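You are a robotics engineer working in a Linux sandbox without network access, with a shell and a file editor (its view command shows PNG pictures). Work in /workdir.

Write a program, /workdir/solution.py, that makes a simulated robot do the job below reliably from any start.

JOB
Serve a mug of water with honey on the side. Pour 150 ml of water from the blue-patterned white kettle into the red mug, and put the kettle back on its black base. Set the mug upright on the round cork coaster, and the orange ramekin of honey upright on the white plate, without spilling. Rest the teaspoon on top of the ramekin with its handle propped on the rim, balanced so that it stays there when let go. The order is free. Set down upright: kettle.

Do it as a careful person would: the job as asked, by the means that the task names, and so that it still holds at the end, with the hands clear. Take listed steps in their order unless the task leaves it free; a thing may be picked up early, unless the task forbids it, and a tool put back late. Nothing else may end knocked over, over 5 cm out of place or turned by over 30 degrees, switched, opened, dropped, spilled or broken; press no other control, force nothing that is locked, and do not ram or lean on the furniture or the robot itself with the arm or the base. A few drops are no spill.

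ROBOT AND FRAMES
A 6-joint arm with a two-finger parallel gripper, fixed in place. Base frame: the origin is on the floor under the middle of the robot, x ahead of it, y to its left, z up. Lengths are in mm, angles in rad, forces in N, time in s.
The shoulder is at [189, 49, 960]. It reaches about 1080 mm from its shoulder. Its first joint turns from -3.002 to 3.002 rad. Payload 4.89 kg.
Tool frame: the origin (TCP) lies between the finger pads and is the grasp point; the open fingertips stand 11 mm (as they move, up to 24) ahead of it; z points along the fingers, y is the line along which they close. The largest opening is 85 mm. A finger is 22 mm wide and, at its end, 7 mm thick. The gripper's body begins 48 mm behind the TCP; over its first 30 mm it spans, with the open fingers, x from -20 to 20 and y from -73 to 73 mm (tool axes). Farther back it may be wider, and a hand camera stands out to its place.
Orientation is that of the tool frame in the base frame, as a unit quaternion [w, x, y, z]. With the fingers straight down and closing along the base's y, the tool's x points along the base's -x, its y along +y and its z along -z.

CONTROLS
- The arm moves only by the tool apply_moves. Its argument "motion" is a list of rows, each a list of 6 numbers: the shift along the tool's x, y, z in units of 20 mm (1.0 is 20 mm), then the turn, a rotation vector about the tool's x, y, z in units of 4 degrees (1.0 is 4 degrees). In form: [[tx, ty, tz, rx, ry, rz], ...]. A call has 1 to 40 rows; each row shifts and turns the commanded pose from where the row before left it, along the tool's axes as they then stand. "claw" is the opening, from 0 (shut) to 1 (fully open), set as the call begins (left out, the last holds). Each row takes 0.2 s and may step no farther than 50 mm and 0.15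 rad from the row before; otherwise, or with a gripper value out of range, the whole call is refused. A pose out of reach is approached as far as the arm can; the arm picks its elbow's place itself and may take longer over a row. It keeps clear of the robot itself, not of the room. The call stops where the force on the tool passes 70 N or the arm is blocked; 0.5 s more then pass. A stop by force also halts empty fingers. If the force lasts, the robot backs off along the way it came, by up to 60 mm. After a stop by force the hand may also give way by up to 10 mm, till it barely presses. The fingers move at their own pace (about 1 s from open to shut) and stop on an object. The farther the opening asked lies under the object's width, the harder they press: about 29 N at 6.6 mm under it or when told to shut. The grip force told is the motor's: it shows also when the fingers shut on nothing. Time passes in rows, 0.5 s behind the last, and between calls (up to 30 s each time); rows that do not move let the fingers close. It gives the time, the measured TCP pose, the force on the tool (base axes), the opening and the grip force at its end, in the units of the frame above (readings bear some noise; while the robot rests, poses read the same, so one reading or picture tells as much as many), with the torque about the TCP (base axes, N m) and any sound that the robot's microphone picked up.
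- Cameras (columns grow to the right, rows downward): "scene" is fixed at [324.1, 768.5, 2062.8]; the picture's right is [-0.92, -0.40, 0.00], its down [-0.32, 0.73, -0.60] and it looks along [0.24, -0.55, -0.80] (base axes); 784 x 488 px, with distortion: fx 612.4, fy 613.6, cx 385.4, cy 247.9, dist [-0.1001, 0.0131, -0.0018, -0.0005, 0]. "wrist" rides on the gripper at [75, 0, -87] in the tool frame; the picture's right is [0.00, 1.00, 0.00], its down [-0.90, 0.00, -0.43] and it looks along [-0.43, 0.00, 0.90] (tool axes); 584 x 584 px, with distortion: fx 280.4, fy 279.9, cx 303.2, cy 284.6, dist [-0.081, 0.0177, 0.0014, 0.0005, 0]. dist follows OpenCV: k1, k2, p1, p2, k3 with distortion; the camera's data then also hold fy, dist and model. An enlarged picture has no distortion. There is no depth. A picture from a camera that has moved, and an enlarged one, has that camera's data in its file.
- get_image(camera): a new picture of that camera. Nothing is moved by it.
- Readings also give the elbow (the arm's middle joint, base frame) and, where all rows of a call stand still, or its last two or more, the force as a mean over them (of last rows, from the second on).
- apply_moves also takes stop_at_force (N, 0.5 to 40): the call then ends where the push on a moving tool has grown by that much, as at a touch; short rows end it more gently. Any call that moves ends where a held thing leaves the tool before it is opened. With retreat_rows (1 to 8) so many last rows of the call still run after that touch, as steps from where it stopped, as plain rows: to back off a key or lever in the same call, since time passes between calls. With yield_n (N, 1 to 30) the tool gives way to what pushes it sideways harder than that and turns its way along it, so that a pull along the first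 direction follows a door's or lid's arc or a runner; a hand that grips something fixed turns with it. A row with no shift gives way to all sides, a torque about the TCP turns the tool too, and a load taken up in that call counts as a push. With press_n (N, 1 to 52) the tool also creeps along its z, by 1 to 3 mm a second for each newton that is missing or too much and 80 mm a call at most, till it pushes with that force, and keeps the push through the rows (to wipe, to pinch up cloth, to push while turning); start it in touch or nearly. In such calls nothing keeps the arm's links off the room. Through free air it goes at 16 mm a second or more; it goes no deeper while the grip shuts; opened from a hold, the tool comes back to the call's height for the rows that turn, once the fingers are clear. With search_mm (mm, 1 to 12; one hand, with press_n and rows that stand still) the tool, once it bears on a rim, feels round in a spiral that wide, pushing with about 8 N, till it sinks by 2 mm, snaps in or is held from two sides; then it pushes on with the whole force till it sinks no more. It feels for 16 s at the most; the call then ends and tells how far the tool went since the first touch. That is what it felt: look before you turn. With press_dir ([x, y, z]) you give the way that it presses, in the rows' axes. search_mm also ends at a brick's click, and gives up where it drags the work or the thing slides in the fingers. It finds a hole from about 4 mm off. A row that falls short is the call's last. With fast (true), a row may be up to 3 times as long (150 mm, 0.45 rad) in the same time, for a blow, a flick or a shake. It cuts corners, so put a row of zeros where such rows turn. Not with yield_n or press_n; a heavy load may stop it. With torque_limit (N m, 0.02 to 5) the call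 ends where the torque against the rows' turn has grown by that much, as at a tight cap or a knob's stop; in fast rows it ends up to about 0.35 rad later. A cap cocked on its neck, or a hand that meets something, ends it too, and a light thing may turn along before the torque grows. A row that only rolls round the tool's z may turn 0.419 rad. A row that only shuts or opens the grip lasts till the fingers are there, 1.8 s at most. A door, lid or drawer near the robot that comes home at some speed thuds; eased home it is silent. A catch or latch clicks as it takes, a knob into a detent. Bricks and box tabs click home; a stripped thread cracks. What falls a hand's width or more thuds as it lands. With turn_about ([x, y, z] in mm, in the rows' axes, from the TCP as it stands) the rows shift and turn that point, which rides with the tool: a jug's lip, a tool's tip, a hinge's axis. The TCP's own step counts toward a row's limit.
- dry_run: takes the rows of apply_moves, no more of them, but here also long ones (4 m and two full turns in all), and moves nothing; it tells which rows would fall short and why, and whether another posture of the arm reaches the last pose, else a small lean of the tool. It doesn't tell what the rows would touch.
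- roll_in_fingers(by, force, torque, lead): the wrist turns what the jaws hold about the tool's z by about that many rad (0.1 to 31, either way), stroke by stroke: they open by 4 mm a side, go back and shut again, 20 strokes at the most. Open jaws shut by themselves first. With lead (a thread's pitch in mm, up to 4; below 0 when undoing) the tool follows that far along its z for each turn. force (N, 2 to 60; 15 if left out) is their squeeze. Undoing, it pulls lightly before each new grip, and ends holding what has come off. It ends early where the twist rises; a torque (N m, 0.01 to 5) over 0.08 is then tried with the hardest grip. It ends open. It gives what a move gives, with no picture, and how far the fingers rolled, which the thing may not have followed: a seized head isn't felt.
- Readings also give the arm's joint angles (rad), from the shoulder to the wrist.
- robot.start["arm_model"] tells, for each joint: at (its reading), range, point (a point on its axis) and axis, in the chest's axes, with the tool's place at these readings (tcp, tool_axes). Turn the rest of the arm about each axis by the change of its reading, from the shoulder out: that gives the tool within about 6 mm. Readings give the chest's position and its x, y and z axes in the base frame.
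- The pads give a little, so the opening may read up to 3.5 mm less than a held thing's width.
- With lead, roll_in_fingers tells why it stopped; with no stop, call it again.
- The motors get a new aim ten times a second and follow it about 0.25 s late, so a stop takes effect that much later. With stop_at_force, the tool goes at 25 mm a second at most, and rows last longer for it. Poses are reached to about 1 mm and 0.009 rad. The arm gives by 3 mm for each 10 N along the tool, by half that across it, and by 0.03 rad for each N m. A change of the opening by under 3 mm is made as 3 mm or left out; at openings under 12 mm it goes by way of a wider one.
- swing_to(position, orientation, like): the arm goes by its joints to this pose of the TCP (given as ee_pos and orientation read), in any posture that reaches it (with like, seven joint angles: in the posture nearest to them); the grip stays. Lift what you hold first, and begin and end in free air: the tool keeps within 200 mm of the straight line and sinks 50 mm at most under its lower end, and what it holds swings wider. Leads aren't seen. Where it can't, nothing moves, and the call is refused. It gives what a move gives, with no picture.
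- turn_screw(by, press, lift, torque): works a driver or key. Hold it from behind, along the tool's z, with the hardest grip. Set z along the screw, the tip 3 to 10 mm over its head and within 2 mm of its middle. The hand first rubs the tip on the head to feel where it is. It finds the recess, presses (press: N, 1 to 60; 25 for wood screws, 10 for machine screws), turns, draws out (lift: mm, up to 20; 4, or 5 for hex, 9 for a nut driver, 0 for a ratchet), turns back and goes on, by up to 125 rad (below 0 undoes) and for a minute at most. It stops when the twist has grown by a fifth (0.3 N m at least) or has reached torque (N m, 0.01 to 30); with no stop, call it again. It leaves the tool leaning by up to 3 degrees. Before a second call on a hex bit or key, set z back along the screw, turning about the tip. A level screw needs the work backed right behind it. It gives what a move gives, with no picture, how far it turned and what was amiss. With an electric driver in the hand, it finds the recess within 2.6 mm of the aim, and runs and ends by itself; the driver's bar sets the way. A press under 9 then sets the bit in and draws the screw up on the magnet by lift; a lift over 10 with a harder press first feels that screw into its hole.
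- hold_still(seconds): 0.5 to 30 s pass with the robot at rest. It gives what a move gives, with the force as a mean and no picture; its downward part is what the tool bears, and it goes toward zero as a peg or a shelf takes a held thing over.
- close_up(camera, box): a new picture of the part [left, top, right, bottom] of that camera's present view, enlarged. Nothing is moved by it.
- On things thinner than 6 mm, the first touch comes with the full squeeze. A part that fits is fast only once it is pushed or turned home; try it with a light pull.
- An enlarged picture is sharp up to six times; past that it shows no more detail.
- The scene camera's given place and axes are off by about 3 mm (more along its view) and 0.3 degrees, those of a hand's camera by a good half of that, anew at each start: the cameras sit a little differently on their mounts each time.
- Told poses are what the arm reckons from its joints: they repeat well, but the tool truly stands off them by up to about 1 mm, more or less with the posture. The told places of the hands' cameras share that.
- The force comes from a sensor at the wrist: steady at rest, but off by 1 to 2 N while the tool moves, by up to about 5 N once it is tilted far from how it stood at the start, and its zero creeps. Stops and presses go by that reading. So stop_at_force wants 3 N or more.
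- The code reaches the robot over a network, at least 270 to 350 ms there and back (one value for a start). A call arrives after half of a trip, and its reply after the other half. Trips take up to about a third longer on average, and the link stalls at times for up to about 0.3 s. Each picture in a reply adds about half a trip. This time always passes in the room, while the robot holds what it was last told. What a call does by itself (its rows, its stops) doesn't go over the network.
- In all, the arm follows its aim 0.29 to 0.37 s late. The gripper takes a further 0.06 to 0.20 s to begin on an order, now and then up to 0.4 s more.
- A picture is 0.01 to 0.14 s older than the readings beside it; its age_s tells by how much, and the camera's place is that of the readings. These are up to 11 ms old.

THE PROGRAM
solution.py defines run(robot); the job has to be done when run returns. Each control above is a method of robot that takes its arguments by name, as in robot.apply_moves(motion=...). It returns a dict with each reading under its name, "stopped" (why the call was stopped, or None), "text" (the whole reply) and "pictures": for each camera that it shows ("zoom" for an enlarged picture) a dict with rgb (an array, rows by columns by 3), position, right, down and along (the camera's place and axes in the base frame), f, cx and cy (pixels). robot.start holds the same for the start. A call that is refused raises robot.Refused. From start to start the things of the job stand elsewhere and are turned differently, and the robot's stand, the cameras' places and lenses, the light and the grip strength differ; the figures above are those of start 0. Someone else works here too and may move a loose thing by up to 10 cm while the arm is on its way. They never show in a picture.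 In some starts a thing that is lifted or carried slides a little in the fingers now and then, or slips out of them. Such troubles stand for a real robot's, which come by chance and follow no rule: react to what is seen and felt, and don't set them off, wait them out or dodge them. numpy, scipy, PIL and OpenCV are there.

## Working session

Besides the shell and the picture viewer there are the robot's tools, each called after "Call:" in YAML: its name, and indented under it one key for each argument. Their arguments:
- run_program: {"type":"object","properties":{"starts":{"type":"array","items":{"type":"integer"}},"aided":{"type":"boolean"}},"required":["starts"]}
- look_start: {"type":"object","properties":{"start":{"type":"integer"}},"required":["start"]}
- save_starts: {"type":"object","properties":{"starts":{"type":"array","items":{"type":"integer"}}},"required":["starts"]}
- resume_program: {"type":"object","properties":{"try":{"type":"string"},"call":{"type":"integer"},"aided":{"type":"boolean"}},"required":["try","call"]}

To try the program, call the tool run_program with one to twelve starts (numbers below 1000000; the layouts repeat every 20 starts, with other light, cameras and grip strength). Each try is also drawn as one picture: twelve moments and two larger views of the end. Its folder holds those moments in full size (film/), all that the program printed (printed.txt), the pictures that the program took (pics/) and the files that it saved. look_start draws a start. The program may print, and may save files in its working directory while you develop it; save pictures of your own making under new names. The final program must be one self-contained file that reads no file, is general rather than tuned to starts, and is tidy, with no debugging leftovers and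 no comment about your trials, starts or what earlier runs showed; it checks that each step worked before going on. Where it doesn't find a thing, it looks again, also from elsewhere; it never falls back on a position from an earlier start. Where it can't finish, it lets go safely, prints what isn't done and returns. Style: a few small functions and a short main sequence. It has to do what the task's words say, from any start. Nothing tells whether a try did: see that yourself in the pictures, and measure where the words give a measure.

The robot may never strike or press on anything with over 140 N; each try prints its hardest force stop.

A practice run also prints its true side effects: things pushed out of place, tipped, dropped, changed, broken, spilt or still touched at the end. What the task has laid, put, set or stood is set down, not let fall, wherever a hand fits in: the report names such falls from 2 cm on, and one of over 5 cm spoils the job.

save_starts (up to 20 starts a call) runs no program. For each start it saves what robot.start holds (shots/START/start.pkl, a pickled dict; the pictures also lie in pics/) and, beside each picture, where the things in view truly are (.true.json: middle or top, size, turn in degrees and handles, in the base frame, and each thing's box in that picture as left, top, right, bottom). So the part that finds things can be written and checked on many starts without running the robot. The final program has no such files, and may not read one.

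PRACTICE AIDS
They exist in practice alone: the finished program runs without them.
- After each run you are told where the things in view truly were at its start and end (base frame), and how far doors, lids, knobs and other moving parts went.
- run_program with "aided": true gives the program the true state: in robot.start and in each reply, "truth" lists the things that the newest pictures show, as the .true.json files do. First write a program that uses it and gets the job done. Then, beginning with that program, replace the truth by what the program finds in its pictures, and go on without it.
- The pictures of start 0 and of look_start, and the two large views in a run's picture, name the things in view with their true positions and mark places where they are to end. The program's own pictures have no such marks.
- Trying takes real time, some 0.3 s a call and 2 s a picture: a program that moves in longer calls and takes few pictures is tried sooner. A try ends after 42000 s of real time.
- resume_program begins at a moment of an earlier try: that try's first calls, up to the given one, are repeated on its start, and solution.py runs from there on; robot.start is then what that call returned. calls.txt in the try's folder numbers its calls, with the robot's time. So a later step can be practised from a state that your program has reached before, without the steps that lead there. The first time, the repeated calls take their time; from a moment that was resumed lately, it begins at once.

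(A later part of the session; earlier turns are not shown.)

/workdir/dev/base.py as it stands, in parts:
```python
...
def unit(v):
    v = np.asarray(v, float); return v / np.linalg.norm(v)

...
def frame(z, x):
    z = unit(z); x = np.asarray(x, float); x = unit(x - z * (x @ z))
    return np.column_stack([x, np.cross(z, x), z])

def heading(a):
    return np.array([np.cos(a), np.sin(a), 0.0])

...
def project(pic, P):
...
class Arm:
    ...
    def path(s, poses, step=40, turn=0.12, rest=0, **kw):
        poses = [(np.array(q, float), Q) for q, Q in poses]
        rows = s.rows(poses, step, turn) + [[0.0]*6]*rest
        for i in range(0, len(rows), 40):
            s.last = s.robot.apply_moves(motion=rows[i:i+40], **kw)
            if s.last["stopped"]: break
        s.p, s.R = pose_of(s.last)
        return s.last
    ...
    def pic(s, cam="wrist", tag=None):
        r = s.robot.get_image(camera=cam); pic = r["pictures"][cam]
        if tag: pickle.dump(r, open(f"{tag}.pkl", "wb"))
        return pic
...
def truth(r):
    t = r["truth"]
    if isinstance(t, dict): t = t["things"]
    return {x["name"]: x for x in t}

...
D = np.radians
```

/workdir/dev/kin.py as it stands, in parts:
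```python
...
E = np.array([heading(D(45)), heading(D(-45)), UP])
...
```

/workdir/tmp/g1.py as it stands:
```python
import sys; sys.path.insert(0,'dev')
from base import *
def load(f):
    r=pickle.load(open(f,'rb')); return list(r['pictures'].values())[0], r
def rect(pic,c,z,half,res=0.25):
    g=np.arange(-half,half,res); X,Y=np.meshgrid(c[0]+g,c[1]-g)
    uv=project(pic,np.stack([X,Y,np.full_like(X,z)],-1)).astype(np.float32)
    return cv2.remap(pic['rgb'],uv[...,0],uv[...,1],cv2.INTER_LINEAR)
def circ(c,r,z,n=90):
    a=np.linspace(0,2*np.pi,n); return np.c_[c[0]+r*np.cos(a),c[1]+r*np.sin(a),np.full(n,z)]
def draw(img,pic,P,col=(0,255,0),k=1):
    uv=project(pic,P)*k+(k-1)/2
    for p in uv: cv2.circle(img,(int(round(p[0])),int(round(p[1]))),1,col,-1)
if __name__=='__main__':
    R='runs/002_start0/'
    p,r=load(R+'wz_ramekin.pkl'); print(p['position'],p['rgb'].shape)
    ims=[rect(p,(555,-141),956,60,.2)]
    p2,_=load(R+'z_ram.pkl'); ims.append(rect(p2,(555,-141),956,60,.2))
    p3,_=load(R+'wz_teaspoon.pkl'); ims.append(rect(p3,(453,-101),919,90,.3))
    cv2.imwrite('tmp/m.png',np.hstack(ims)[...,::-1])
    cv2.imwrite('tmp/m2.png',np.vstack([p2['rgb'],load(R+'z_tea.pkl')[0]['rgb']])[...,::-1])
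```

View /workdir/tmp/m.png

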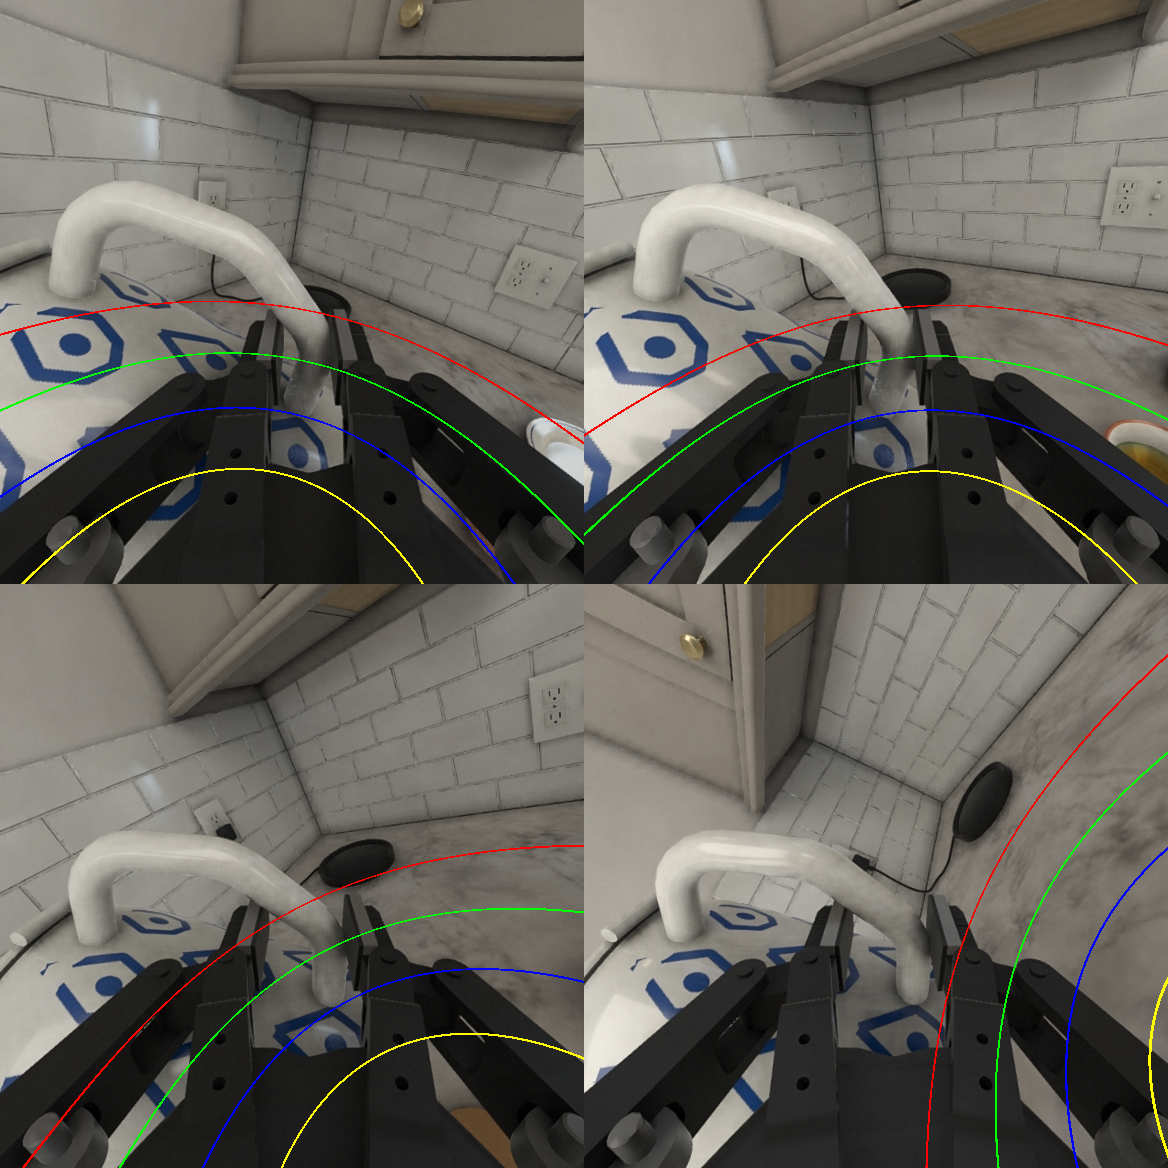

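```bash
cd /workdir; cat > tmp/g6.py <<'EOF'
import sys,json; sys.path.insert(0,'dev'); sys.path.insert(0,'tmp')
from g1 import *
np.set_printoptions(suppress=True,precision=2,linewidth=200)
exec(open('dev/kin.py').read())
def samp(pic,P):
    uv=project(pic,P).astype(np.float32); return cv2.remap(pic['rgb'].astype(np.float32),uv[None,:,0],uv[None,:,1],cv2.INTER_LINEAR)[0]
def ch(c): c=c+4; return np.stack([np.log(c[...,0]/c[...,1]),np.log(c[...,1]/c[...,2]),np.log(c[...,1])],-1)
for i in range(20):
    s=pickle.load(open(f'shots/{i}/start.pkl','rb')); p=s['pictures']['scene']; T={t['name']:t for t in json.load(open(f'shots/{i}/pics/000_scene.true.json'))['things']}
    g=np.stack(np.meshgrid(np.arange(550,900,10.),np.arange(-200,200,10.),[915.]),-1).reshape(-1,3)
    w=np.median(ch(samp(p,g)),0)
    M=np.array(T['mug']['centre'])-19.5*heading(D(T['mug']['yaw'])); tc=unit((p['position']-M)*[1,1,0])
    side=np.array([[M[0]+40*tc[0],M[1]+40*tc[1],z] for z in range(940,985,5)])
    R=np.array(T['ramekin']['centre']); tr=unit((p['position']-R)*[1,1,0])
    o=[np.median(ch(samp(p,P)),0)-w for P in (side,circ(T['cork coaster']['centre'],25,921),circ(R-10*tr,6,936),circ(T['side plate']['centre'],30,921))]
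    print(i,'w',w,'mug',o[0],'coaster',o[1],'honey',o[2],'plate',o[3],np.median(ch(p['rgb'].reshape(-1,3).astype(float)),0)-w)
    K=np.array(T['ceramic kettle']['centre'])+6.5*heading(D(37))
    f=lambda P:np.round((E@(np.array(P)-K))[:2]).astype(int)
    print('     K',K[:2].round(),'mug',f(M),'coaster',f(T['cork coaster']['centre']),'ram',f(R),'plate',f(T['side plate']['centre']),'spoon',f(T['teaspoon']['centre']) if 'teaspoon' in T else None)
print(s['arm_model']['range'])
EOF
python3 tmp/g6.py
```

```text
0 w [0.07 0.08 4.86] mug [ 0.5   0.11 -0.33] coaster [ 0.23  0.33 -0.26] honey [ 0.22  0.9  -0.66] plate [-0.03 -0.02  0.29] [-0.01 -0.02  0.07]
     K [1033.  -36.] mug [ -50 -571] coaster [-306 -435] ram [-412 -264] plate [-532  -89] spoon [-456 -364]
1 w [0.02 0.03 4.96] mug [ 0.64  0.17 -0.62] coaster [ 0.23  0.33 -0.21] honey [ 0.25  0.84 -0.6 ] plate [-0.02  0.01  0.32] [-0.02 -0.01  0.09]
     K [1069.  -71.] mug [-205 -366] coaster [-342 -458] ram [-350 -302] plate [-429  -21] spoon [-465 -230]
2 w [0.03 0.01 4.85] mug [ 0.63  0.17 -0.52] coaster [ 0.24  0.34 -0.26] honey [ 0.2  0.8 -0.6] plate [-0.03  0.01  0.33] [-0.01 -0.01 -0.01]
     K [1069.   -0.] mug [ -10 -482] coaster [-371 -375] ram [-150 -354] plate [-536   11] spoon [-421 -130]
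3 w [-0.07 -0.01  4.87] mug [ 0.6   0.17 -0.72] coaster [ 0.23  0.34 -0.24] honey [ 0.2   0.84 -0.46] plate [-0.02  0.01  0.27] [-0.01 -0.01  0.02]
     K [1033.   35.] mug [ -90 -327] coaster [-267 -486] ram [-223  -76] plate [-520  -80] spoon [-435 -366]
4 w [-0.01 -0.    4.82] mug [ 0.58  0.16 -0.86] coaster [ 0.23  0.33 -0.23] honey [ 0.21  0.73 -0.55] plate [-0.02  0.01  0.37] [-0.02 -0.    0.14]
     K [1104.  -35.] mug [-161 -346] coaster [-242 -501] ram [-258 -172] plate [-449  -42] spoon [-506 -345]
5 w [0.07 0.06 4.91] mug [ 0.66  0.21 -0.56] coaster [ 0.23  0.34 -0.24] honey [ 0.21  0.87 -0.53] plate [-0.03 -0.01  0.32] [-0.02 -0.02  0.08]
     K [1104.  -35.] mug [ -94 -380] coaster [-312 -398] ram [-295 -159] plate [-527 -103] spoon [-453 -301]
6 w [0.02 0.01 4.84] mug [ 0.66  0.22 -0.75] coaster [ 0.24  0.34 -0.31] honey [ 0.27  0.78 -0.75] plate [-0.02  0.01  0.3 ] [-0.02 -0.01 -0.01]
     K [1069.  -71.] mug [  49 -458] coaster [-272 -361] ram [-275 -142] plate [-516 -108] spoon [-577 -301]
7 w [0.07 0.04 4.77] mug [ 0.64  0.18 -0.49] coaster [ 0.24  0.34 -0.29] honey [ 0.25  1.07 -0.65] plate [-0.03 -0.01  0.26] [-0.02 -0.01  0.02]
     K [1104.  -36.] mug [  -1 -346] coaster [-275 -335] ram [-369 -419] plate [-520  -98] spoon [-589 -337]
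8 w [0.   0.02 4.91] mug [ 0.59  0.17 -0.89] coaster [ 0.25  0.34 -0.28] honey [ 0.24  0.9  -0.7 ] plate [-0.03 -0.01  0.33] [-0.01 -0.01 -0.01]
     K [1033.  -35.] mug [  -4 -483] coaster [-300 -378] ram [-359 -152] plate [-537   -2] spoon [-505 -272]
9 w [0.06 0.08 4.79] mug [ 0.26  0.05 -0.16] coaster [ 0.23  0.34 -0.29] honey [ 0.17  0.77 -0.65] plate [-0.02 -0.01  0.27] [-0.01 -0.02  0.08]
     K [1104.  -35.] mug [  -7 -606] coaster [-191 -366] ram [-231 -234] plate [-469  -38] spoon [-404 -271]
10 w [0.02 0.04 4.77] mug [ 0.71  0.22 -0.72] coaster [ 0.25  0.35 -0.32] honey [ 0.26  1.02 -0.64] plate [-0.02 -0.    0.31] [-0.01 -0.01  0.02]
     K [1069.   71.] mug [ -74 -317] coaster [-236 -441] ram [-499 -317] plate [-522  -12] spoon [-362 -112]
11 w [0.03 0.05 4.88] mug [ 0.68  0.22 -0.45] coaster [ 0.24  0.34 -0.34] honey [ 0.17  0.74 -0.46] plate [-0.01  0.01  0.21] [-0.01 -0.02  0.08]
     K [1033.  -35.] mug [  19 -560] coaster [-281 -340] ram [-338 -463] plate [-339  -50] spoon [-447 -335]
12 w [0.04 0.04 4.86] mug [ 0.48  0.12 -0.33] coaster [ 0.23  0.34 -0.26] honey [ 0.22  0.74 -0.77] plate [-0.03 -0.01  0.32] [-0.01 -0.02  0.03]
     K [1104.  -35.] mug [ 117 -338] coaster [-318 -456] ram [-221 -183] plate [-539  -26] spoon [-559 -325]
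13 w [0.05 0.05 4.73] mug [ 0.6   0.18 -0.84] coaster [ 0.23  0.34 -0.25] honey [ 0.23  0.75 -0.7 ] plate [-0.03 -0.01  0.36] [-0.02 -0.01  0.07]
     K [1033.  -35.] mug [ -75 -313] coaster [-274 -346] ram [-238 -156] plate [-436   -6] spoon [-552 -286]
14 w [0.06 0.07 4.79] mug [ 0.7   0.25 -0.65] coaster [ 0.24  0.35 -0.33] honey [ 0.18  0.79 -0.51] plate [-0.04 -0.03  0.36] [-0.02 -0.01  0.02]
     K [1104.   35.] mug [ 113 -312] coaster [-226 -361] ram [-163 -217] plate [-527   -5] spoon [-438 -294]
15 w [0.02 0.03 4.85] mug [ 0.65  0.23 -0.96] coaster [ 0.25  0.34 -0.32] honey [ 0.26  0.94 -0.66] plate [-0.02 -0.01  0.28] [-0.01 -0.01  0.  ]
     K [1104.   35.] mug [  55 -523] coaster [-166 -480] ram [-337 -223] plate [-434   -7] spoon [-514 -209]
16 w [0.06 0.06 4.89] mug [ 0.64  0.18 -0.89] coaster [ 0.24  0.34 -0.3 ] honey [ 0.27  0.72 -0.78] plate [-0.02 -0.    0.31] [-0.01 -0.01 -0.03]
     K [1104.  -35.] mug [ -35 -300] coaster [-139 -468] ram [-176 -340] plate [-464    0] spoon [-496 -260]
17 w [0.02 0.01 4.87] mug [ 0.67  0.21 -0.61] coaster [ 0.23  0.33 -0.22] honey [ 0.26  0.89 -0.7 ] plate [-0.03  0.    0.29] [-0.02 -0.01  0.08]
     K [1033.  -36.] mug [  14 -335] coaster [-267 -434] ram [-207 -259] plate [-419  -39] spoon [-410 -289]
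18 w [-0.01  0.02  5.03] mug [ 0.62  0.19 -0.86] coaster [ 0.24  0.34 -0.28] honey [ 0.21  0.88 -0.53] plate [-0.01  0.02  0.23] [-0.01 -0.01 -0.03]
     K [1069.  -71.] mug [ 118 -348] coaster [-296 -470] ram [-448 -197] plate [-429  -40] spoon [-611 -232]
19 w [0.03 0.08 4.74] mug [ 0.7   0.22 -0.64] coaster [ 0.24  0.34 -0.27] honey [ 0.24  0.92 -0.61] plate [-0.01  0.01  0.27] [-0.01 -0.01  0.04]
     K [1104.   35.] mug [  38 -296] coaster [-352 -410] ram [-113 -251] plate [-347 -216] spoon [-560 -345]
[[-2.96706, 2.96706], [-1.65806, 1.95477], [0.0, 0.0], [0.03491, 2.86234], [-1.15192, 4.76475], [-2.96706, 2.96706], [-3.05433, 3.05433]]
```

```bash
cd /workdir; cat > tmp/g7.py <<'EOF'
import sys,json; sys.path.insert(0,'dev'); sys.path.insert(0,'tmp')
from g1 import *
from scipy.optimize import least_squares
np.set_printoptions(suppress=True,precision=2,linewidth=200)
def jpic(f):
    j=json.load(open(f+'.json')); j=j.get('camera',j) if isinstance(j.get('camera'),dict) else j
    p={k:(np.array(v) if isinstance(v,list) else v) for k,v in j.items()}; p['rgb']=cv2.imread(f+'.png')[...,::-1].copy(); return p
def samp(pic,P):
    uv=project(pic,P).astype(np.float32); return cv2.remap(pic['rgb'].astype(np.float32),uv[...,0],uv[...,1],cv2.INTER_LINEAR)
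def ring(pic,c,z,rs,n=72):
    a=np.arange(n)*2*np.pi/n; return samp(pic,np.stack([c[0]+rs[None]*np.cos(a)[:,None],c[1]+rs[None]*np.sin(a)[:,None],np.full((n,len(rs)),z)],-1)),a
def rimfit(pic,c,z):
    c=np.array(c,float)
    for _ in range(4):
        rs=np.arange(26,44,.1); S,a=ring(pic,c,z,rs); f=np.log((S[...,0]+4)/(S[...,1]+4))
        r=rs[np.argmax(f>0.35,1)]; P=np.c_[c[0]+r*np.cos(a),c[1]+r*np.sin(a)]
        s=least_squares(lambda x:np.linalg.norm(P-x[:2],axis=1)-x[2],[*c,36],loss='cauchy',f_scale=.3); c=s.x[:2]
    return s.x
if __name__=='__main__':
    print(open('runs/009_start0/pics/112_zoom.json').read()[:500])
    ims=[]
    for p in (load('runs/002_start0/wz_mug.pkl')[0],load('runs/002_start0/z_mug.pkl')[0],jpic('runs/009_start0/pics/112_zoom'),jpic('runs/009_start0/pics/095_zoom')):
        x=rimfit(p,(594,332),1008); print(x,p['position'])
        far=np.arctan2(*(x[:2]-p['position'][:2])[::-1]); A,Z=np.meshgrid(far+D(np.arange(-70,70,.33)),np.arange(1008,908,-.2))
        im=samp(p,np.stack([x[0]+x[2]*np.cos(A),x[1]+x[2]*np.sin(A),Z],-1)).astype(np.uint8)
        for d in range(0,100,10): cv2.line(im,(0,d*5),(15,d*5),(0,255,0)); cv2.putText(im,str(d),(18,d*5+4),0,.4,(0,255,0))
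        ims.append(im)
    cv2.imwrite('tmp/m.png',np.hstack(ims)[...,::-1])
EOF
python3 tmp/g7.py
```

```text
{"position": [324.1, 768.5, 2062.8], "right": [-0.9152, -0.4031, 0.0], "down": [-0.3217, 0.7305, -0.6025], "along": [0.2428, -0.5513, -0.7982], "f": 2775.0, "cx": 565.6, "cy": -308.7, "age_s": 0.126}
[593.09 333.36  36.88] [ 511.6  350.5 1139.2]
[595.4  336.39  37.24] [ 324.1  768.5 2062.8]
[595.46 336.34  37.27] [ 324.1  768.5 2062.8]
[595.39 336.34  37.28] [ 324.1  768.5 2062.8]
```

View /workdir/tmp/m.png

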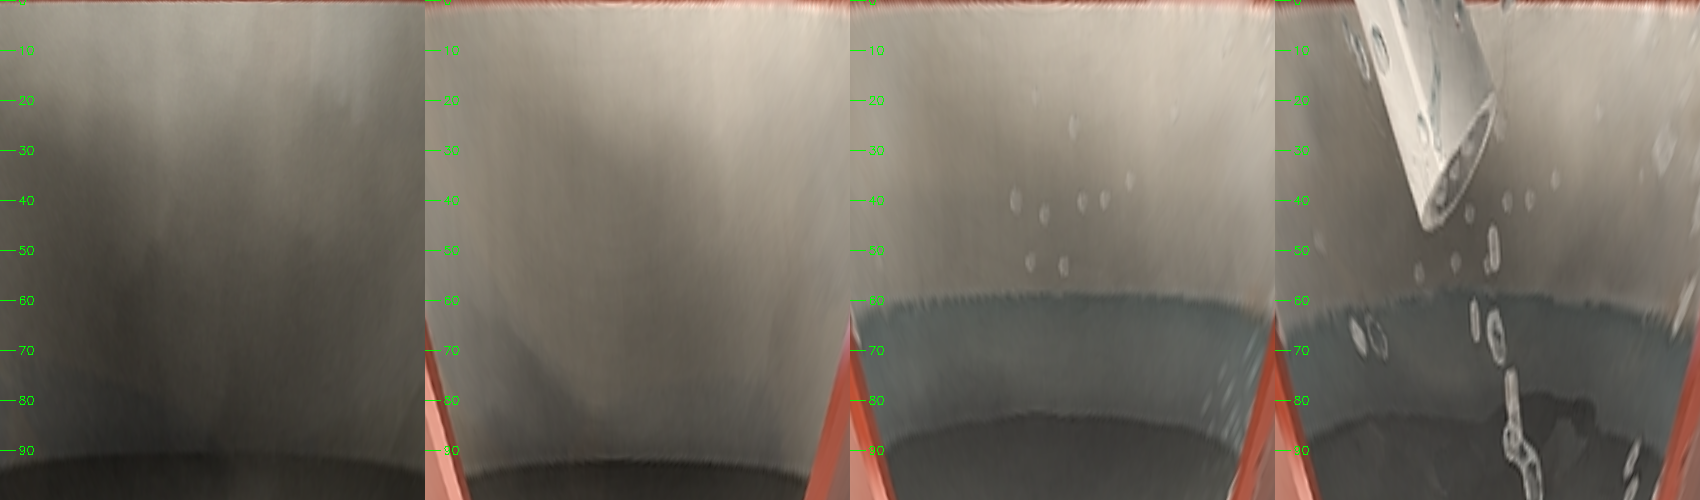

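```bash
cd /workdir; cat > tmp/g8.py <<'EOF'
import sys; sys.path.insert(0,'tmp')
from g7 import *
for i in (5,13,17): print([t for t in truth(load(f'runs/009_start0/h{i}.pkl')[1]).values()])
p=load('runs/002_start0/w_ramekin.pkl')[0]; ims=[rect(p,(594,-349),937,120,.4)]
for i in (4,10):
    s=pickle.load(open(f'shots/{i}/start.pkl','rb')); T={t['name']:t for t in json.load(open(f'shots/{i}/pics/000_scene.true.json'))['things']}
    ims.append(rect(s['pictures']['scene'],T['side plate']['centre'],937,120,.4))
a=np.hstack(ims)
p=load('runs/009_start0/h5.pkl')[0]; b=rect(p,(1034,-35),936,120,.4)
p=load('runs/003_start0/kz1.pkl')[0]; c=rect(p,(1034,-35),936,120,.4)
p=load('runs/003_start0/kz0.pkl')[0]
beta=D(37); S,Z=np.meshgrid(np.arange(-120,120,.4),np.arange(1100,860,-.4)); v=unit((np.array([1033.5,-35,0])-p['position'])*[1,1,0]); n=np.array([v[1],-v[0],0])
d=samp(p,np.array([1033.5,-35,0])+S[...,None]*n+Z[...,None]*np.array([0,0,1.])).astype(np.uint8)
im=np.vstack([a,np.hstack([cv2.convertScaleAbs(x,alpha=1.8) for x in (b,c,d)])])
cv2.imwrite('tmp/m.png',im[...,::-1])
EOF
python3 tmp/g8.py
```

```text
[{'name': 'ceramic kettle', 'centre': [576.0, 189.0, 1140.0], 'size': [261.0, 154.0, 178.0], 'yaw': -104.0, 'tilt': 3, 'foot_top_z': [1043.0, 1238.0], 'handles': [[548.0, 76.0, 1173.0]]}, {'name': 'mug', 'centre': [597.0, 351.0, 962.0], 'size': [119.0, 80.0, 93.0], 'yaw': 81.0, 'tilt': 0, 'foot_top_z': [915.0, 1008.0], 'handles': [[606.0, 402.0, 968.0]]}, {'name': 'kettle base', 'top': [1034.0, -35.0, 932.0], 'size': [20.0, 20.0], 'yaw': -135.0}, {'name': 'cork coaster', 'centre': [509.0, 55.0, 918.0], 'size': [96.0, 96.0, 6.0], 'yaw': 27.0, 'tilt': 0, 'foot_top_z': [915.0, 921.0]}, {'name': 'ramekin', 'centre': [555.0, -141.0, 936.0], 'size': [84.0, 80.0, 41.0], 'yaw': -142.0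, 'tilt': 0, 'foot_top_z': [915.0, 956.0]}, {'name': 'side plate', 'centre': [594.0, -349.0, 927.0], 'size': [170.0, 170.0, 24.0], 'yaw': 59.0, 'tilt': 0, 'foot_top_z': [915.0, 939.0]}, {'name': 'teaspoon', 'centre': [453.0, -101.0, 919.0], 'size': [27.0, 140.0, 8.0], 'yaw': 147.0, 'tilt': 0, 'foot_top_z': [915.0, 923.0]}, {'name': 'kettle lid', 'centre': [580.0, 198.0, 1233.0], 'handles': [[584.0, 215.0, 1255.0]], 'moves': 'turns', 'axis': [0.97, -0.24, -0.02], 'pivot': [564.0, 136.0, 1236.0], 'now': -0.0, 'shut_open': [0.0, 82.0]}, {'name': 'cake fork', 'centre': [431.0, 177.0, 919.0], 'size': [24.0, 145.0, 8.0], 'yaw': -45.0, 'tilt': 0, 'foot_top_z': [915.0, 923.0]}]
[{'name': 'ceramic kettle', 'centre': [573.0, 215.0, 1133.0], 'size': [261.0, 154.0, 178.0], 'yaw': -100.0, 'tilt': 75, 'foot_top_z': [983.0, 1283.0], 'handles': [[572.0, 209.0, 1254.0]]}, {'name': 'mug', 'centre': [597.0, 351.0, 962.0], 'size': [119.0, 80.0, 93.0], 'yaw': 81.0, 'tilt': 0, 'foot_top_z': [915.0, 1008.0], 'handles': [[606.0, 402.0, 968.0]]}, {'name': 'cork coaster', 'centre': [509.0, 55.0, 918.0], 'size': [96.0, 96.0, 6.0], 'yaw': 27.0, 'tilt': 0, 'foot_top_z': [915.0, 921.0]}, {'name': 'ramekin', 'centre': [555.0, -141.0, 936.0], 'size': [84.0, 80.0, 41.0], 'yaw': -142.0, 'tilt': 0, 'foot_top_z': [915.0, 956.0]}, {'name': 'side plate', 'centre': [594.0, -349.0, 927.0], 'size': [170.0, 170.0, 24.0], 'yaw': 59.0, 'tilt': 0, 'foot_top_z': [915.0, 939.0]}, {'name': 'teaspoon', 'centre': [453.0, -101.0, 919.0], 'size': [27.0, 140.0, 8.0], 'yaw': 147.0, 'tilt': 0, 'foot_top_z': [915.0, 923.0]}, {'name': 'kettle lid', 'centre': [589.0, 304.0, 1153.0], 'handles': [[593.0, 331.0, 1144.0]], 'moves': 'turns', 'axis': [0.98, -0.18, 0.0], 'pivot': [586.0, 288.0, 1215.0], 'now': -0.0, 'shut_open': [0.0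, 82.0]}, {'name': 'cake fork', 'centre': [431.0, 177.0, 919.0], 'size': [24.0, 145.0, 8.0], 'yaw': -45.0, 'tilt': 0, 'foot_top_z': [915.0, 923.0]}]
[{'name': 'ceramic kettle', 'centre': [571.0, 191.0, 1038.0], 'size': [261.0, 154.0, 178.0], 'yaw': -102.0, 'tilt': 10, 'foot_top_z': [927.0, 1149.0], 'handles': [[549.0, 81.0, 1083.0]]}, {'name': 'mug', 'centre': [597.0, 351.0, 962.0], 'size': [119.0, 80.0, 93.0], 'yaw': 81.0, 'tilt': 0, 'foot_top_z': [915.0, 1008.0], 'handles': [[606.0, 402.0, 968.0]]}, {'name': 'kettle base', 'top': [1034.0, -35.0, 932.0], 'size': [20.0, 20.0], 'yaw': -135.0}, {'name': 'cork coaster', 'centre': [509.0, 55.0, 918.0], 'size': [96.0, 96.0, 6.0], 'yaw': 27.0, 'tilt': 0, 'foot_top_z': [915.0, 921.0]}, {'name': 'ramekin', 'centre': [555.0, -141.0, 936.0], 'size': [84.0, 80.0, 41.0], 'yaw': -142.0, 'tilt': 0, 'foot_top_z': [915.0, 956.0]}, {'name': 'side plate', 'centre': [594.0, -349.0, 927.0], 'size': [170.0, 170.0, 24.0], 'yaw': 59.0, 'tilt': 0, 'foot_top_z': [915.0, 939.0]}, {'name': 'teaspoon', 'centre': [453.0, -101.0, 919.0], 'size': [27.0, 140.0, 8.0], 'yaw': 147.0, 'tilt': 0, 'foot_top_z': [915.0, 923.0]}, {'name': 'kettle lid', 'centre': [578.0, 209.0, 1129.0], 'handles': [[582.0, 229.0, 1149.0]], 'moves': 'turns', 'axis': [0.98, -0.21, -0.02], 'pivot': [564.0, 148.0, 1139.0], 'now': -0.0, 'shut_open': [0.0, 82.0]}, {'name': 'cake fork', 'centre': [431.0, 177.0, 919.0], 'size': [24.0, 145.0, 8.0], 'yaw': -45.0, 'tilt': 0, 'foot_top_z': [915.0, 923.0]}]
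```

View /workdir/tmp/m.png

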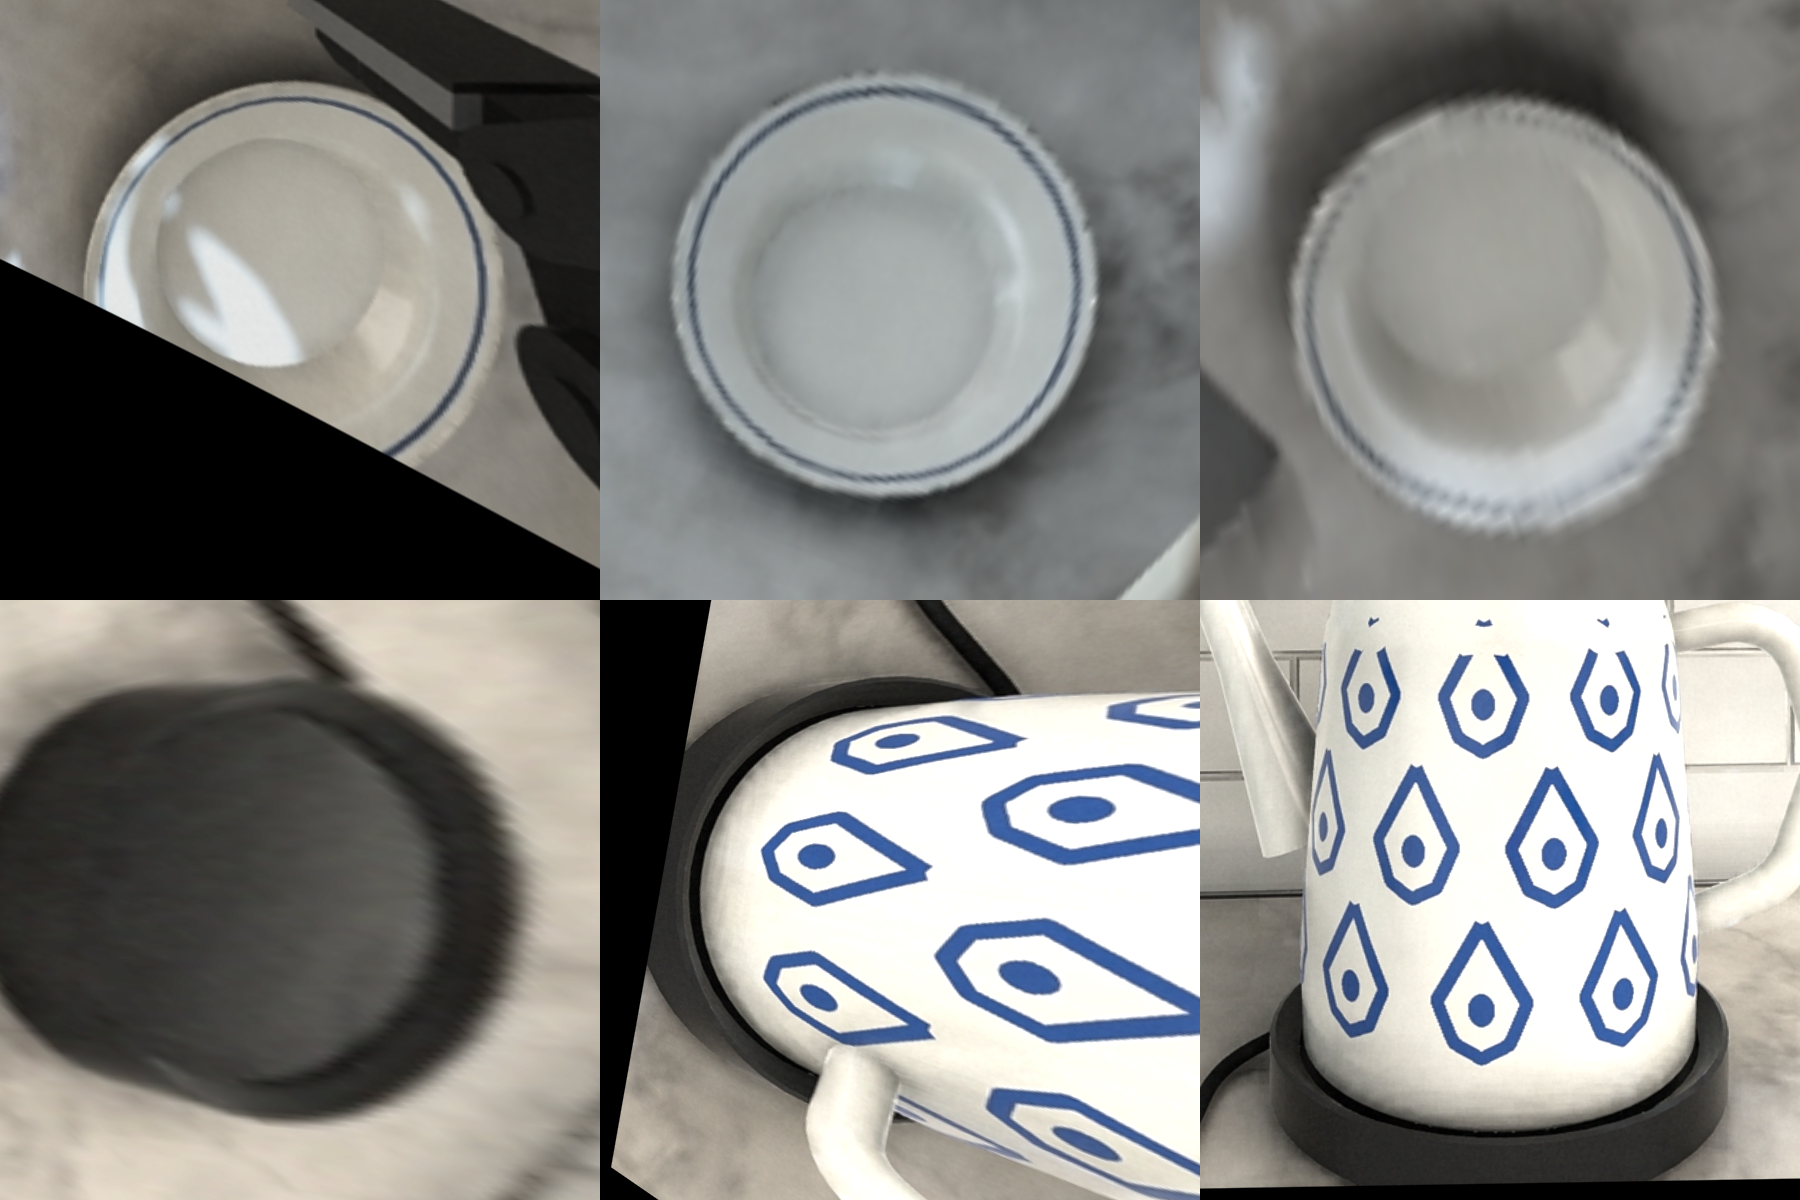

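```bash
mkdir -p /workdir/src; cd /workdir; cat > src/a_geometry.py <<'EOF'
"""Serve a mug of water with honey on the side.

Lengths are in mm and angles in degrees. A pose is a 4 x 4 matrix in the robot's base frame.
A thing's own frame has its origin under its middle; x points to the spout, or to the spoon's bowl.
"""
from itertools import product

import cv2
import numpy as np
from numpy.linalg import inv, norm
from scipy.optimize import least_squares, minimize
from scipy.spatial.transform import Rotation

COUNTER = 915
WANTED_ML = 150

# Radius (with handle or spout) and height of each thing, and the height at which it bears another.
SIZE = {"mug": (80, 93), "ramekin": (42, 41), "coaster": (48, 6), "plate": (85, 24),
        "spoon": (70, 8), "base": (89, 22), "kettle": (135, 210)}
SEAT = {"coaster": 6, "plate": 5, "base": 16}


class Trouble(Exception):
    """A step did not work."""


# ---------------------------------------------------------------- geometry

def shift(x, y, z):
    pose = np.eye(4)
    pose[:3, 3] = x, y, z
    return pose


def spin(axis, degrees):
    pose = np.eye(4)
    pose[:3, :3] = Rotation.from_euler(axis, degrees, degrees=True).as_matrix()
    return pose


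def put(pose, points):
    """Points given in the frame of a pose, in the frame outside it."""
    return np.asarray(points, float) @ pose[:3, :3].T + pose[:3, 3]


def bearing(vector):
    return np.degrees(np.arctan2(vector[1], vector[0]))


def tilt_of(pose):
    return np.degrees(np.arccos(min(1.0, pose[2, 2])))


def circle(radius, z, count):
    angles = np.arange(count) * 2 * np.pi / count
    return np.c_[radius * np.cos(angles), radius * np.sin(angles), np.full(count, z)]


def in_steps(poses, length, degrees):
    """The way through the poses, without the first, in steps of at most this length and turn."""
    for start, end in zip(poses, poses[1:]):
        way = end[:3, 3] - start[:3, 3]
        turn = Rotation.from_matrix(end[:3, :3] @ start[:3, :3].T).as_rotvec()
        count = int(max(norm(way) / length, np.degrees(norm(turn)) / degrees)) + 1
        for part in np.arange(1, count + 1) / count:
            pose = shift(*(start[:3, 3] + part * way))
            pose[:3, :3] = Rotation.from_rotvec(part * turn).as_matrix() @ start[:3, :3]
            yield pose


def ramp(value, low, high):
    return np.clip((value - low) / (high - low), 0, 1)


EOF
cat > src/b_vision.py <<'EOF'
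# ---------------------------------------------------------------- pictures

class View:
    """A picture with its camera. Colours are logarithms, relative to the picture's usual grey."""

    def __init__(self, picture, grey=None):
        self.eye = np.array(picture["position"], float)
        self.axes = np.array([picture["right"], picture["down"], picture["along"]], float)
        self.focal = np.array([picture["f"], picture.get("fy", picture["f"])])
        self.middle = np.array([picture["cx"], picture["cy"]])
        self.lens = np.array(picture.get("dist", np.zeros(5)), float)
        rgb = np.log(picture["rgb"].astype(np.float32) + 4)
        colour = np.dstack([rgb[..., 0] - rgb[..., 1], rgb[..., 1] - rgb[..., 2], rgb[..., 1]])
        lit = colour[..., 2] > np.percentile(colour[..., 2], 80) - 0.8
        self.grey = np.median(colour[lit], axis=0) if grey is None else grey
        self.colour = colour - self.grey

    def pixels(self, points):
        x, y, depth = np.moveaxis((points - self.eye) @ self.axes.T, -1, 0)
        x, y = (np.clip(v / np.maximum(depth, 1), -1.6, 1.6) for v in (x, y))
        k1, k2, p1, p2, k3 = self.lens
        r2 = x * x + y * y
        gain = 1 + r2 * (k1 + r2 * (k2 + r2 * k3))
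        bent = np.stack([x * gain + 2 * p1 * x * y + p2 * (r2 + 2 * x * x),
                         y * gain + 2 * p2 * x * y + p1 * (r2 + 2 * y * y)], axis=-1)
        return bent * self.focal + self.middle

    def rays(self, pixels):
        flat = ((pixels - self.middle) / self.focal).reshape(-1, 1, 2)
        flat = cv2.undistortPoints(flat, np.eye(3), self.lens).reshape(-1, 2)
        rays = np.c_[flat, np.ones(len(flat))] @ self.axes
        return rays / norm(rays, axis=1, keepdims=True)

    def sample(self, points, grain):
        """Red over green, green over blue and brightness at a grid of points; NaN out of view."""
        distance = norm(points.reshape(-1, 3).mean(axis=0) - self.eye)
        smooth = cv2.GaussianBlur(self.colour, (0, 0), max(0.3, 0.5 * grain * self.focal[0] / distance))
        seen = cv2.remap(smooth, self.pixels(points).astype(np.float32), None, cv2.INTER_LINEAR,
                         borderValue=(np.nan,) * 3)
        return np.moveaxis(seen, -1, 0)

    def from_above(self, centre, z, cells, grain):
        """The level plane at height z as a map: rows run along y, columns along x."""
        offsets = np.arange(-cells, cells + 1) * grain
        x, y = np.meshgrid(centre[0] + offsets, centre[1] + offsets)
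        return self.sample(np.dstack([x, y, np.full_like(x, z)]), grain)


def mug_rim(rg, gb, light, at):
    red = rg - gb
    return ramp(at(red, 38.5) - at(red, 33.5), 0.06, 0.25) * ramp(at(red, 38.5), 0.05, 0.2)


def ramekin_rim(rg, gb, light, at):
    warm = rg + gb
    honey = cv2.dilate(np.nan_to_num(ramp(gb - rg, 0.25, 0.45)), np.ones((9, 9)))
    return ramp(at(rg, 39.5) - at(rg, 35), 0.04, 0.25) * ramp(at(warm, 39.5), 0.1, 0.4) * at(honey, 18).max(axis=0)


def coaster_edge(rg, gb, light, at):
    cork = ramp(np.hypot(rg - 0.24, gb - 0.34), 0.2, 0.09)
    return at(cork, 46) * at(cork, 41) * ramp(at(gb, 46) - at(gb, 50), 0.03, 0.25)


def plate_band(rg, gb, light, at):
    line = np.minimum(at(light, 73.5), at(light, 81.5)) - at(light, 77.5)
    return np.maximum(ramp(line, 0.03, 0.25), 0.5 * ramp(at(light, 82) - at(light, 88), 0.1, 0.3)) \
        * ramp(at(light, 68), -0.1, 0.1) * ramp(at(rg, 68), 0.15, 0.08)


def base_edge(rg, gb, light, at):
    return ramp(at(light, 91) - at(light, 87), 0.1, 0.8) * ramp(at(light, 80), -0.6, -0.9)


# For each round thing: how its outline looks, and how high above its foot that lies.
OUTLINE = {"mug": (mug_rim, 93), "ramekin": (ramekin_rim, 41), "coaster": (coaster_edge, 6),
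           "plate": (plate_band, 22), "base": (base_edge, 22)}


def best_circle(view, kind, near, reach, grain):
    """The middle with the most of the thing's outline around it, and the share of the outline seen."""
    looks_right, height = OUTLINE[kind]
    cells, border = int(reach / grain), int(95 / grain)
    width = 2 * cells + 1

    def at(image, radius):
        corners = np.rint(circle(radius / grain, 0, 48)).astype(int) + border
        return np.stack([image[y:y + width, x:x + width] for x, y, _ in corners])

    colours = view.from_above(near, near[2] + height, cells + border, grain)
    score = np.nan_to_num(looks_right(*colours, at)).mean(axis=0)
    row, column = np.unravel_index(score.argmax(), score.shape)
    rows, columns = np.nonzero(score >= 0.92 * score.max())
    peak = np.hypot(rows - row, columns - column) * grain < 5
    return near + grain * np.array([columns[peak].mean() - cells, rows[peak].mean() - cells, 0]), score.max()


def find_round(view, kind, near, reach):
    """The pose of a round thing that stands within reach of a place and at its height, or None."""
    place, _ = best_circle(view, kind, near, reach, 2)
    place, share = best_circle(view, kind, place, 5, 0.5)
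    return shift(*place) if share > 0.25 else None


EOF
cat > tmp/v1.py <<'EOF'
import pickle,json,time,sys
exec(open('src/a_geometry.py').read()+open('src/b_vision.py').read())
np.set_printoptions(suppress=True,precision=1,linewidth=200)
NAME={'mug':'mug','ramekin':'ramekin','coaster':'cork coaster','plate':'side plate','spoon':'teaspoon'}
def true_place(T,k):
    t=T[NAME[k]]; c=np.array(t['centre']); c[2]=t['foot_top_z'][0]
    if k=='mug': c[:2]-=19.5*np.array([np.cos(np.radians(t['yaw'])),np.sin(np.radians(t['yaw']))])
    return c
if __name__=='__main__':
  for i in range(20):
    s=pickle.load(open(f'shots/{i}/start.pkl','rb')); T={t['name']:t for t in json.load(open(f'shots/{i}/pics/000_scene.true.json'))['things']}
    v=View(s['pictures']['scene']); out=[]; t0=time.time()
    for k in ('mug','ramekin','coaster','plate'):
        p,s0=best_circle(v,k,np.array([680,0,915.]),480,2); p,sc=best_circle(v,k,p,5,.5); out.append('%s %s %.2f %.2f'%(k,(p-true_place(T,k))[:2],s0,sc))
    print(i,' | '.join(out),'%.1fs'%(time.time()-t0))
EOF
python3 tmp/v1.py
```

```text
0 mug [2.7 3.9] 0.89 0.94 | ramekin [5.6 2.1] 0.23 0.26 | coaster [3.2 4.7] 0.73 0.73 | plate [5.3 2.4] 0.69 0.83 0.7s
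1 mug [ 9.3 -1.9] 0.73 0.79 | ramekin [ 6.6 -1.8] 0.43 0.53 | coaster [ 5.8 -4. ] 0.74 0.80 | plate [ 4.5 -4. ] 0.95 1.00 0.6s
2 mug [2.6 4.6] 0.90 0.94 | ramekin [2. 5.] 0.38 0.46 | coaster [1.9 5.8] 0.68 0.73 | plate [4.5 6.9] 0.53 0.71 0.6s
3 mug [-1.1  3.5] 0.54 0.59 | ramekin [-3.2  2.3] 0.19 0.22 | coaster [-3.3  1. ] 0.48 0.53 | plate [-3.5  2.4] 0.96 1.00 0.7s
4 mug [-7.9  9.2] 0.45 0.50 | ramekin [-6.8  7.1] 0.21 0.25 | coaster [-8.4  5.3] 0.50 0.54 | plate [-6.5  6.2] 0.90 0.99 0.6s
5 mug [ 0.7 -2.3] 0.56 0.63 | ramekin [-5.9  2.5] 0.09 0.11 | coaster [-2.4 -0.5] 0.59 0.61 | plate [-3.1 -1.3] 0.47 0.57 0.5s
6 mug [-37.8 -24.5] 0.26 0.25 | ramekin [6.4 2.2] 0.23 0.26 | coaster [8.3 4.2] 0.64 0.63 | plate [7.2 3.8] 0.85 1.00 0.6s
7 mug [ 6.8 -2.2] 0.90 0.96 | ramekin [ 5.4 -4.7] 0.56 0.70 | coaster [ 5.4 -3.2] 0.76 0.84 | plate [ 7.  -7.2] 0.73 0.83 0.6s
8 mug [-6.9 12.5] 0.38 0.39 | ramekin [-2.  10.1] 0.26 0.28 | coaster [-4.4  8.2] 0.59 0.60 | plate [-1.4  8.8] 0.85 1.00 0.5s
9 mug [2.8 4.3] 0.93 0.97 | ramekin [4.  5.4] 0.22 0.24 | coaster [2.8 7. ] 0.61 0.61 | plate [4.2 8.2] 0.80 0.88 0.6s
10 mug [ 1. -4.] 0.75 0.83 | ramekin [ 1.1 -3.9] 0.21 0.27 | coaster [-0.7 -1.5] 0.81 0.86 | plate [ 1.5 -6. ] 0.54 0.66 0.6s
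11 mug [-0.1  2.4] 0.72 0.78 | ramekin [-2.1  4.1] 0.28 0.30 | coaster [-5.3  6.1] 0.58 0.62 | plate [-6.1  6.6] 0.51 0.63 0.5s
12 mug [1.8 1.3] 0.89 0.92 | ramekin [1.  2.5] 0.22 0.27 | coaster [0.9 4.7] 0.68 0.75 | plate [0.8 5.2] 0.65 0.80 0.5s
13 mug [2.4 3.9] 0.45 0.48 | ramekin [1.6 2.3] 0.27 0.31 | coaster [1.  2.1] 0.66 0.69 | plate [-0.6  0.6] 0.94 1.00 0.6s
14 mug [-4.   2.7] 0.84 0.95 | ramekin [-2.6  4.1] 0.39 0.51 | coaster [-3.   4.1] 0.87 0.88 | plate [-2.4  7.3] 0.66 0.87 0.5s
15 mug [ 6.9 15.6] 0.39 0.41 | ramekin [2.6 9.3] 0.37 0.44 | coaster [2.8 9.9] 0.64 0.69 | plate [0.1 5.7] 0.89 1.00 0.6s
16 mug [ 6.2 14.6] 0.42 0.42 | ramekin [ 5. 12.] 0.22 0.24 | coaster [ 2.7 10.1] 0.58 0.63 | plate [2. 5.] 0.86 1.00 0.6s
17 mug [  3.2 -12. ] 0.81 0.90 | ramekin [  2.  -14.3] 0.26 0.30 | coaster [  0.5 -10.1] 0.79 0.85 | plate [  2.2 -19.3] 0.40 0.64 0.7s
18 mug [-10.1  -0.6] 0.36 0.36 | ramekin [-4.2  1.8] 0.33 0.38 | coaster [-7.2 -0.7] 0.41 0.41 | plate [-5.4  2.1] 0.90 1.00 0.6s
19 mug [ 0.9 -3. ] 0.90 0.96 | ramekin [ 0.3 -3.5] 0.46 0.60 | coaster [-1.8 -1. ] 0.87 0.93 | plate [-2.  -1.9] 0.94 1.00 0.6s
```

```bash
cd /workdir; cat > tmp/v2.py <<'EOF'
exec(open('tmp/v1.py').read().split("if __name__")[0])
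def load(f):
    r=pickle.load(open(f,'rb')); return list(r['pictures'].values())[0]
ims=[]
for f in ('wz_teaspoon','z_tea','w_ramekin'):
    v=View(load(f'runs/002_start0/{f}.pkl'))
    T=shift(453,-101,915)@spin('z',147+90)
    X,Y=np.meshgrid(np.arange(-85,85,.1),np.arange(-20,20,.1))
    for z in (5,):
        L=v.sample(put(T,np.dstack([X,Y,np.full_like(X,z)])),.1)[2]
        im=cv2.cvtColor(np.clip(np.nan_to_num(L)*150+128,0,255).astype(np.uint8),cv2.COLOR_GRAY2BGR)
        for x in range(-80,81,10): cv2.line(im,((x+85)*10,0),((x+85)*10,15),(0,255,0)); cv2.putText(im,str(x),((x+85)*10,30),0,.4,(0,255,0))
        ims.append(im)
    print((v.eye-T[:3,3])@T[:3,:3])
cv2.imwrite('tmp/m.png',np.vstack(ims))
EOF
python3 tmp/v2.py
```

```text
[ 46.1 -71.5 180. ]
[-659.  -581.7 1147.8]
[ 24.2  35.5 198. ]
```

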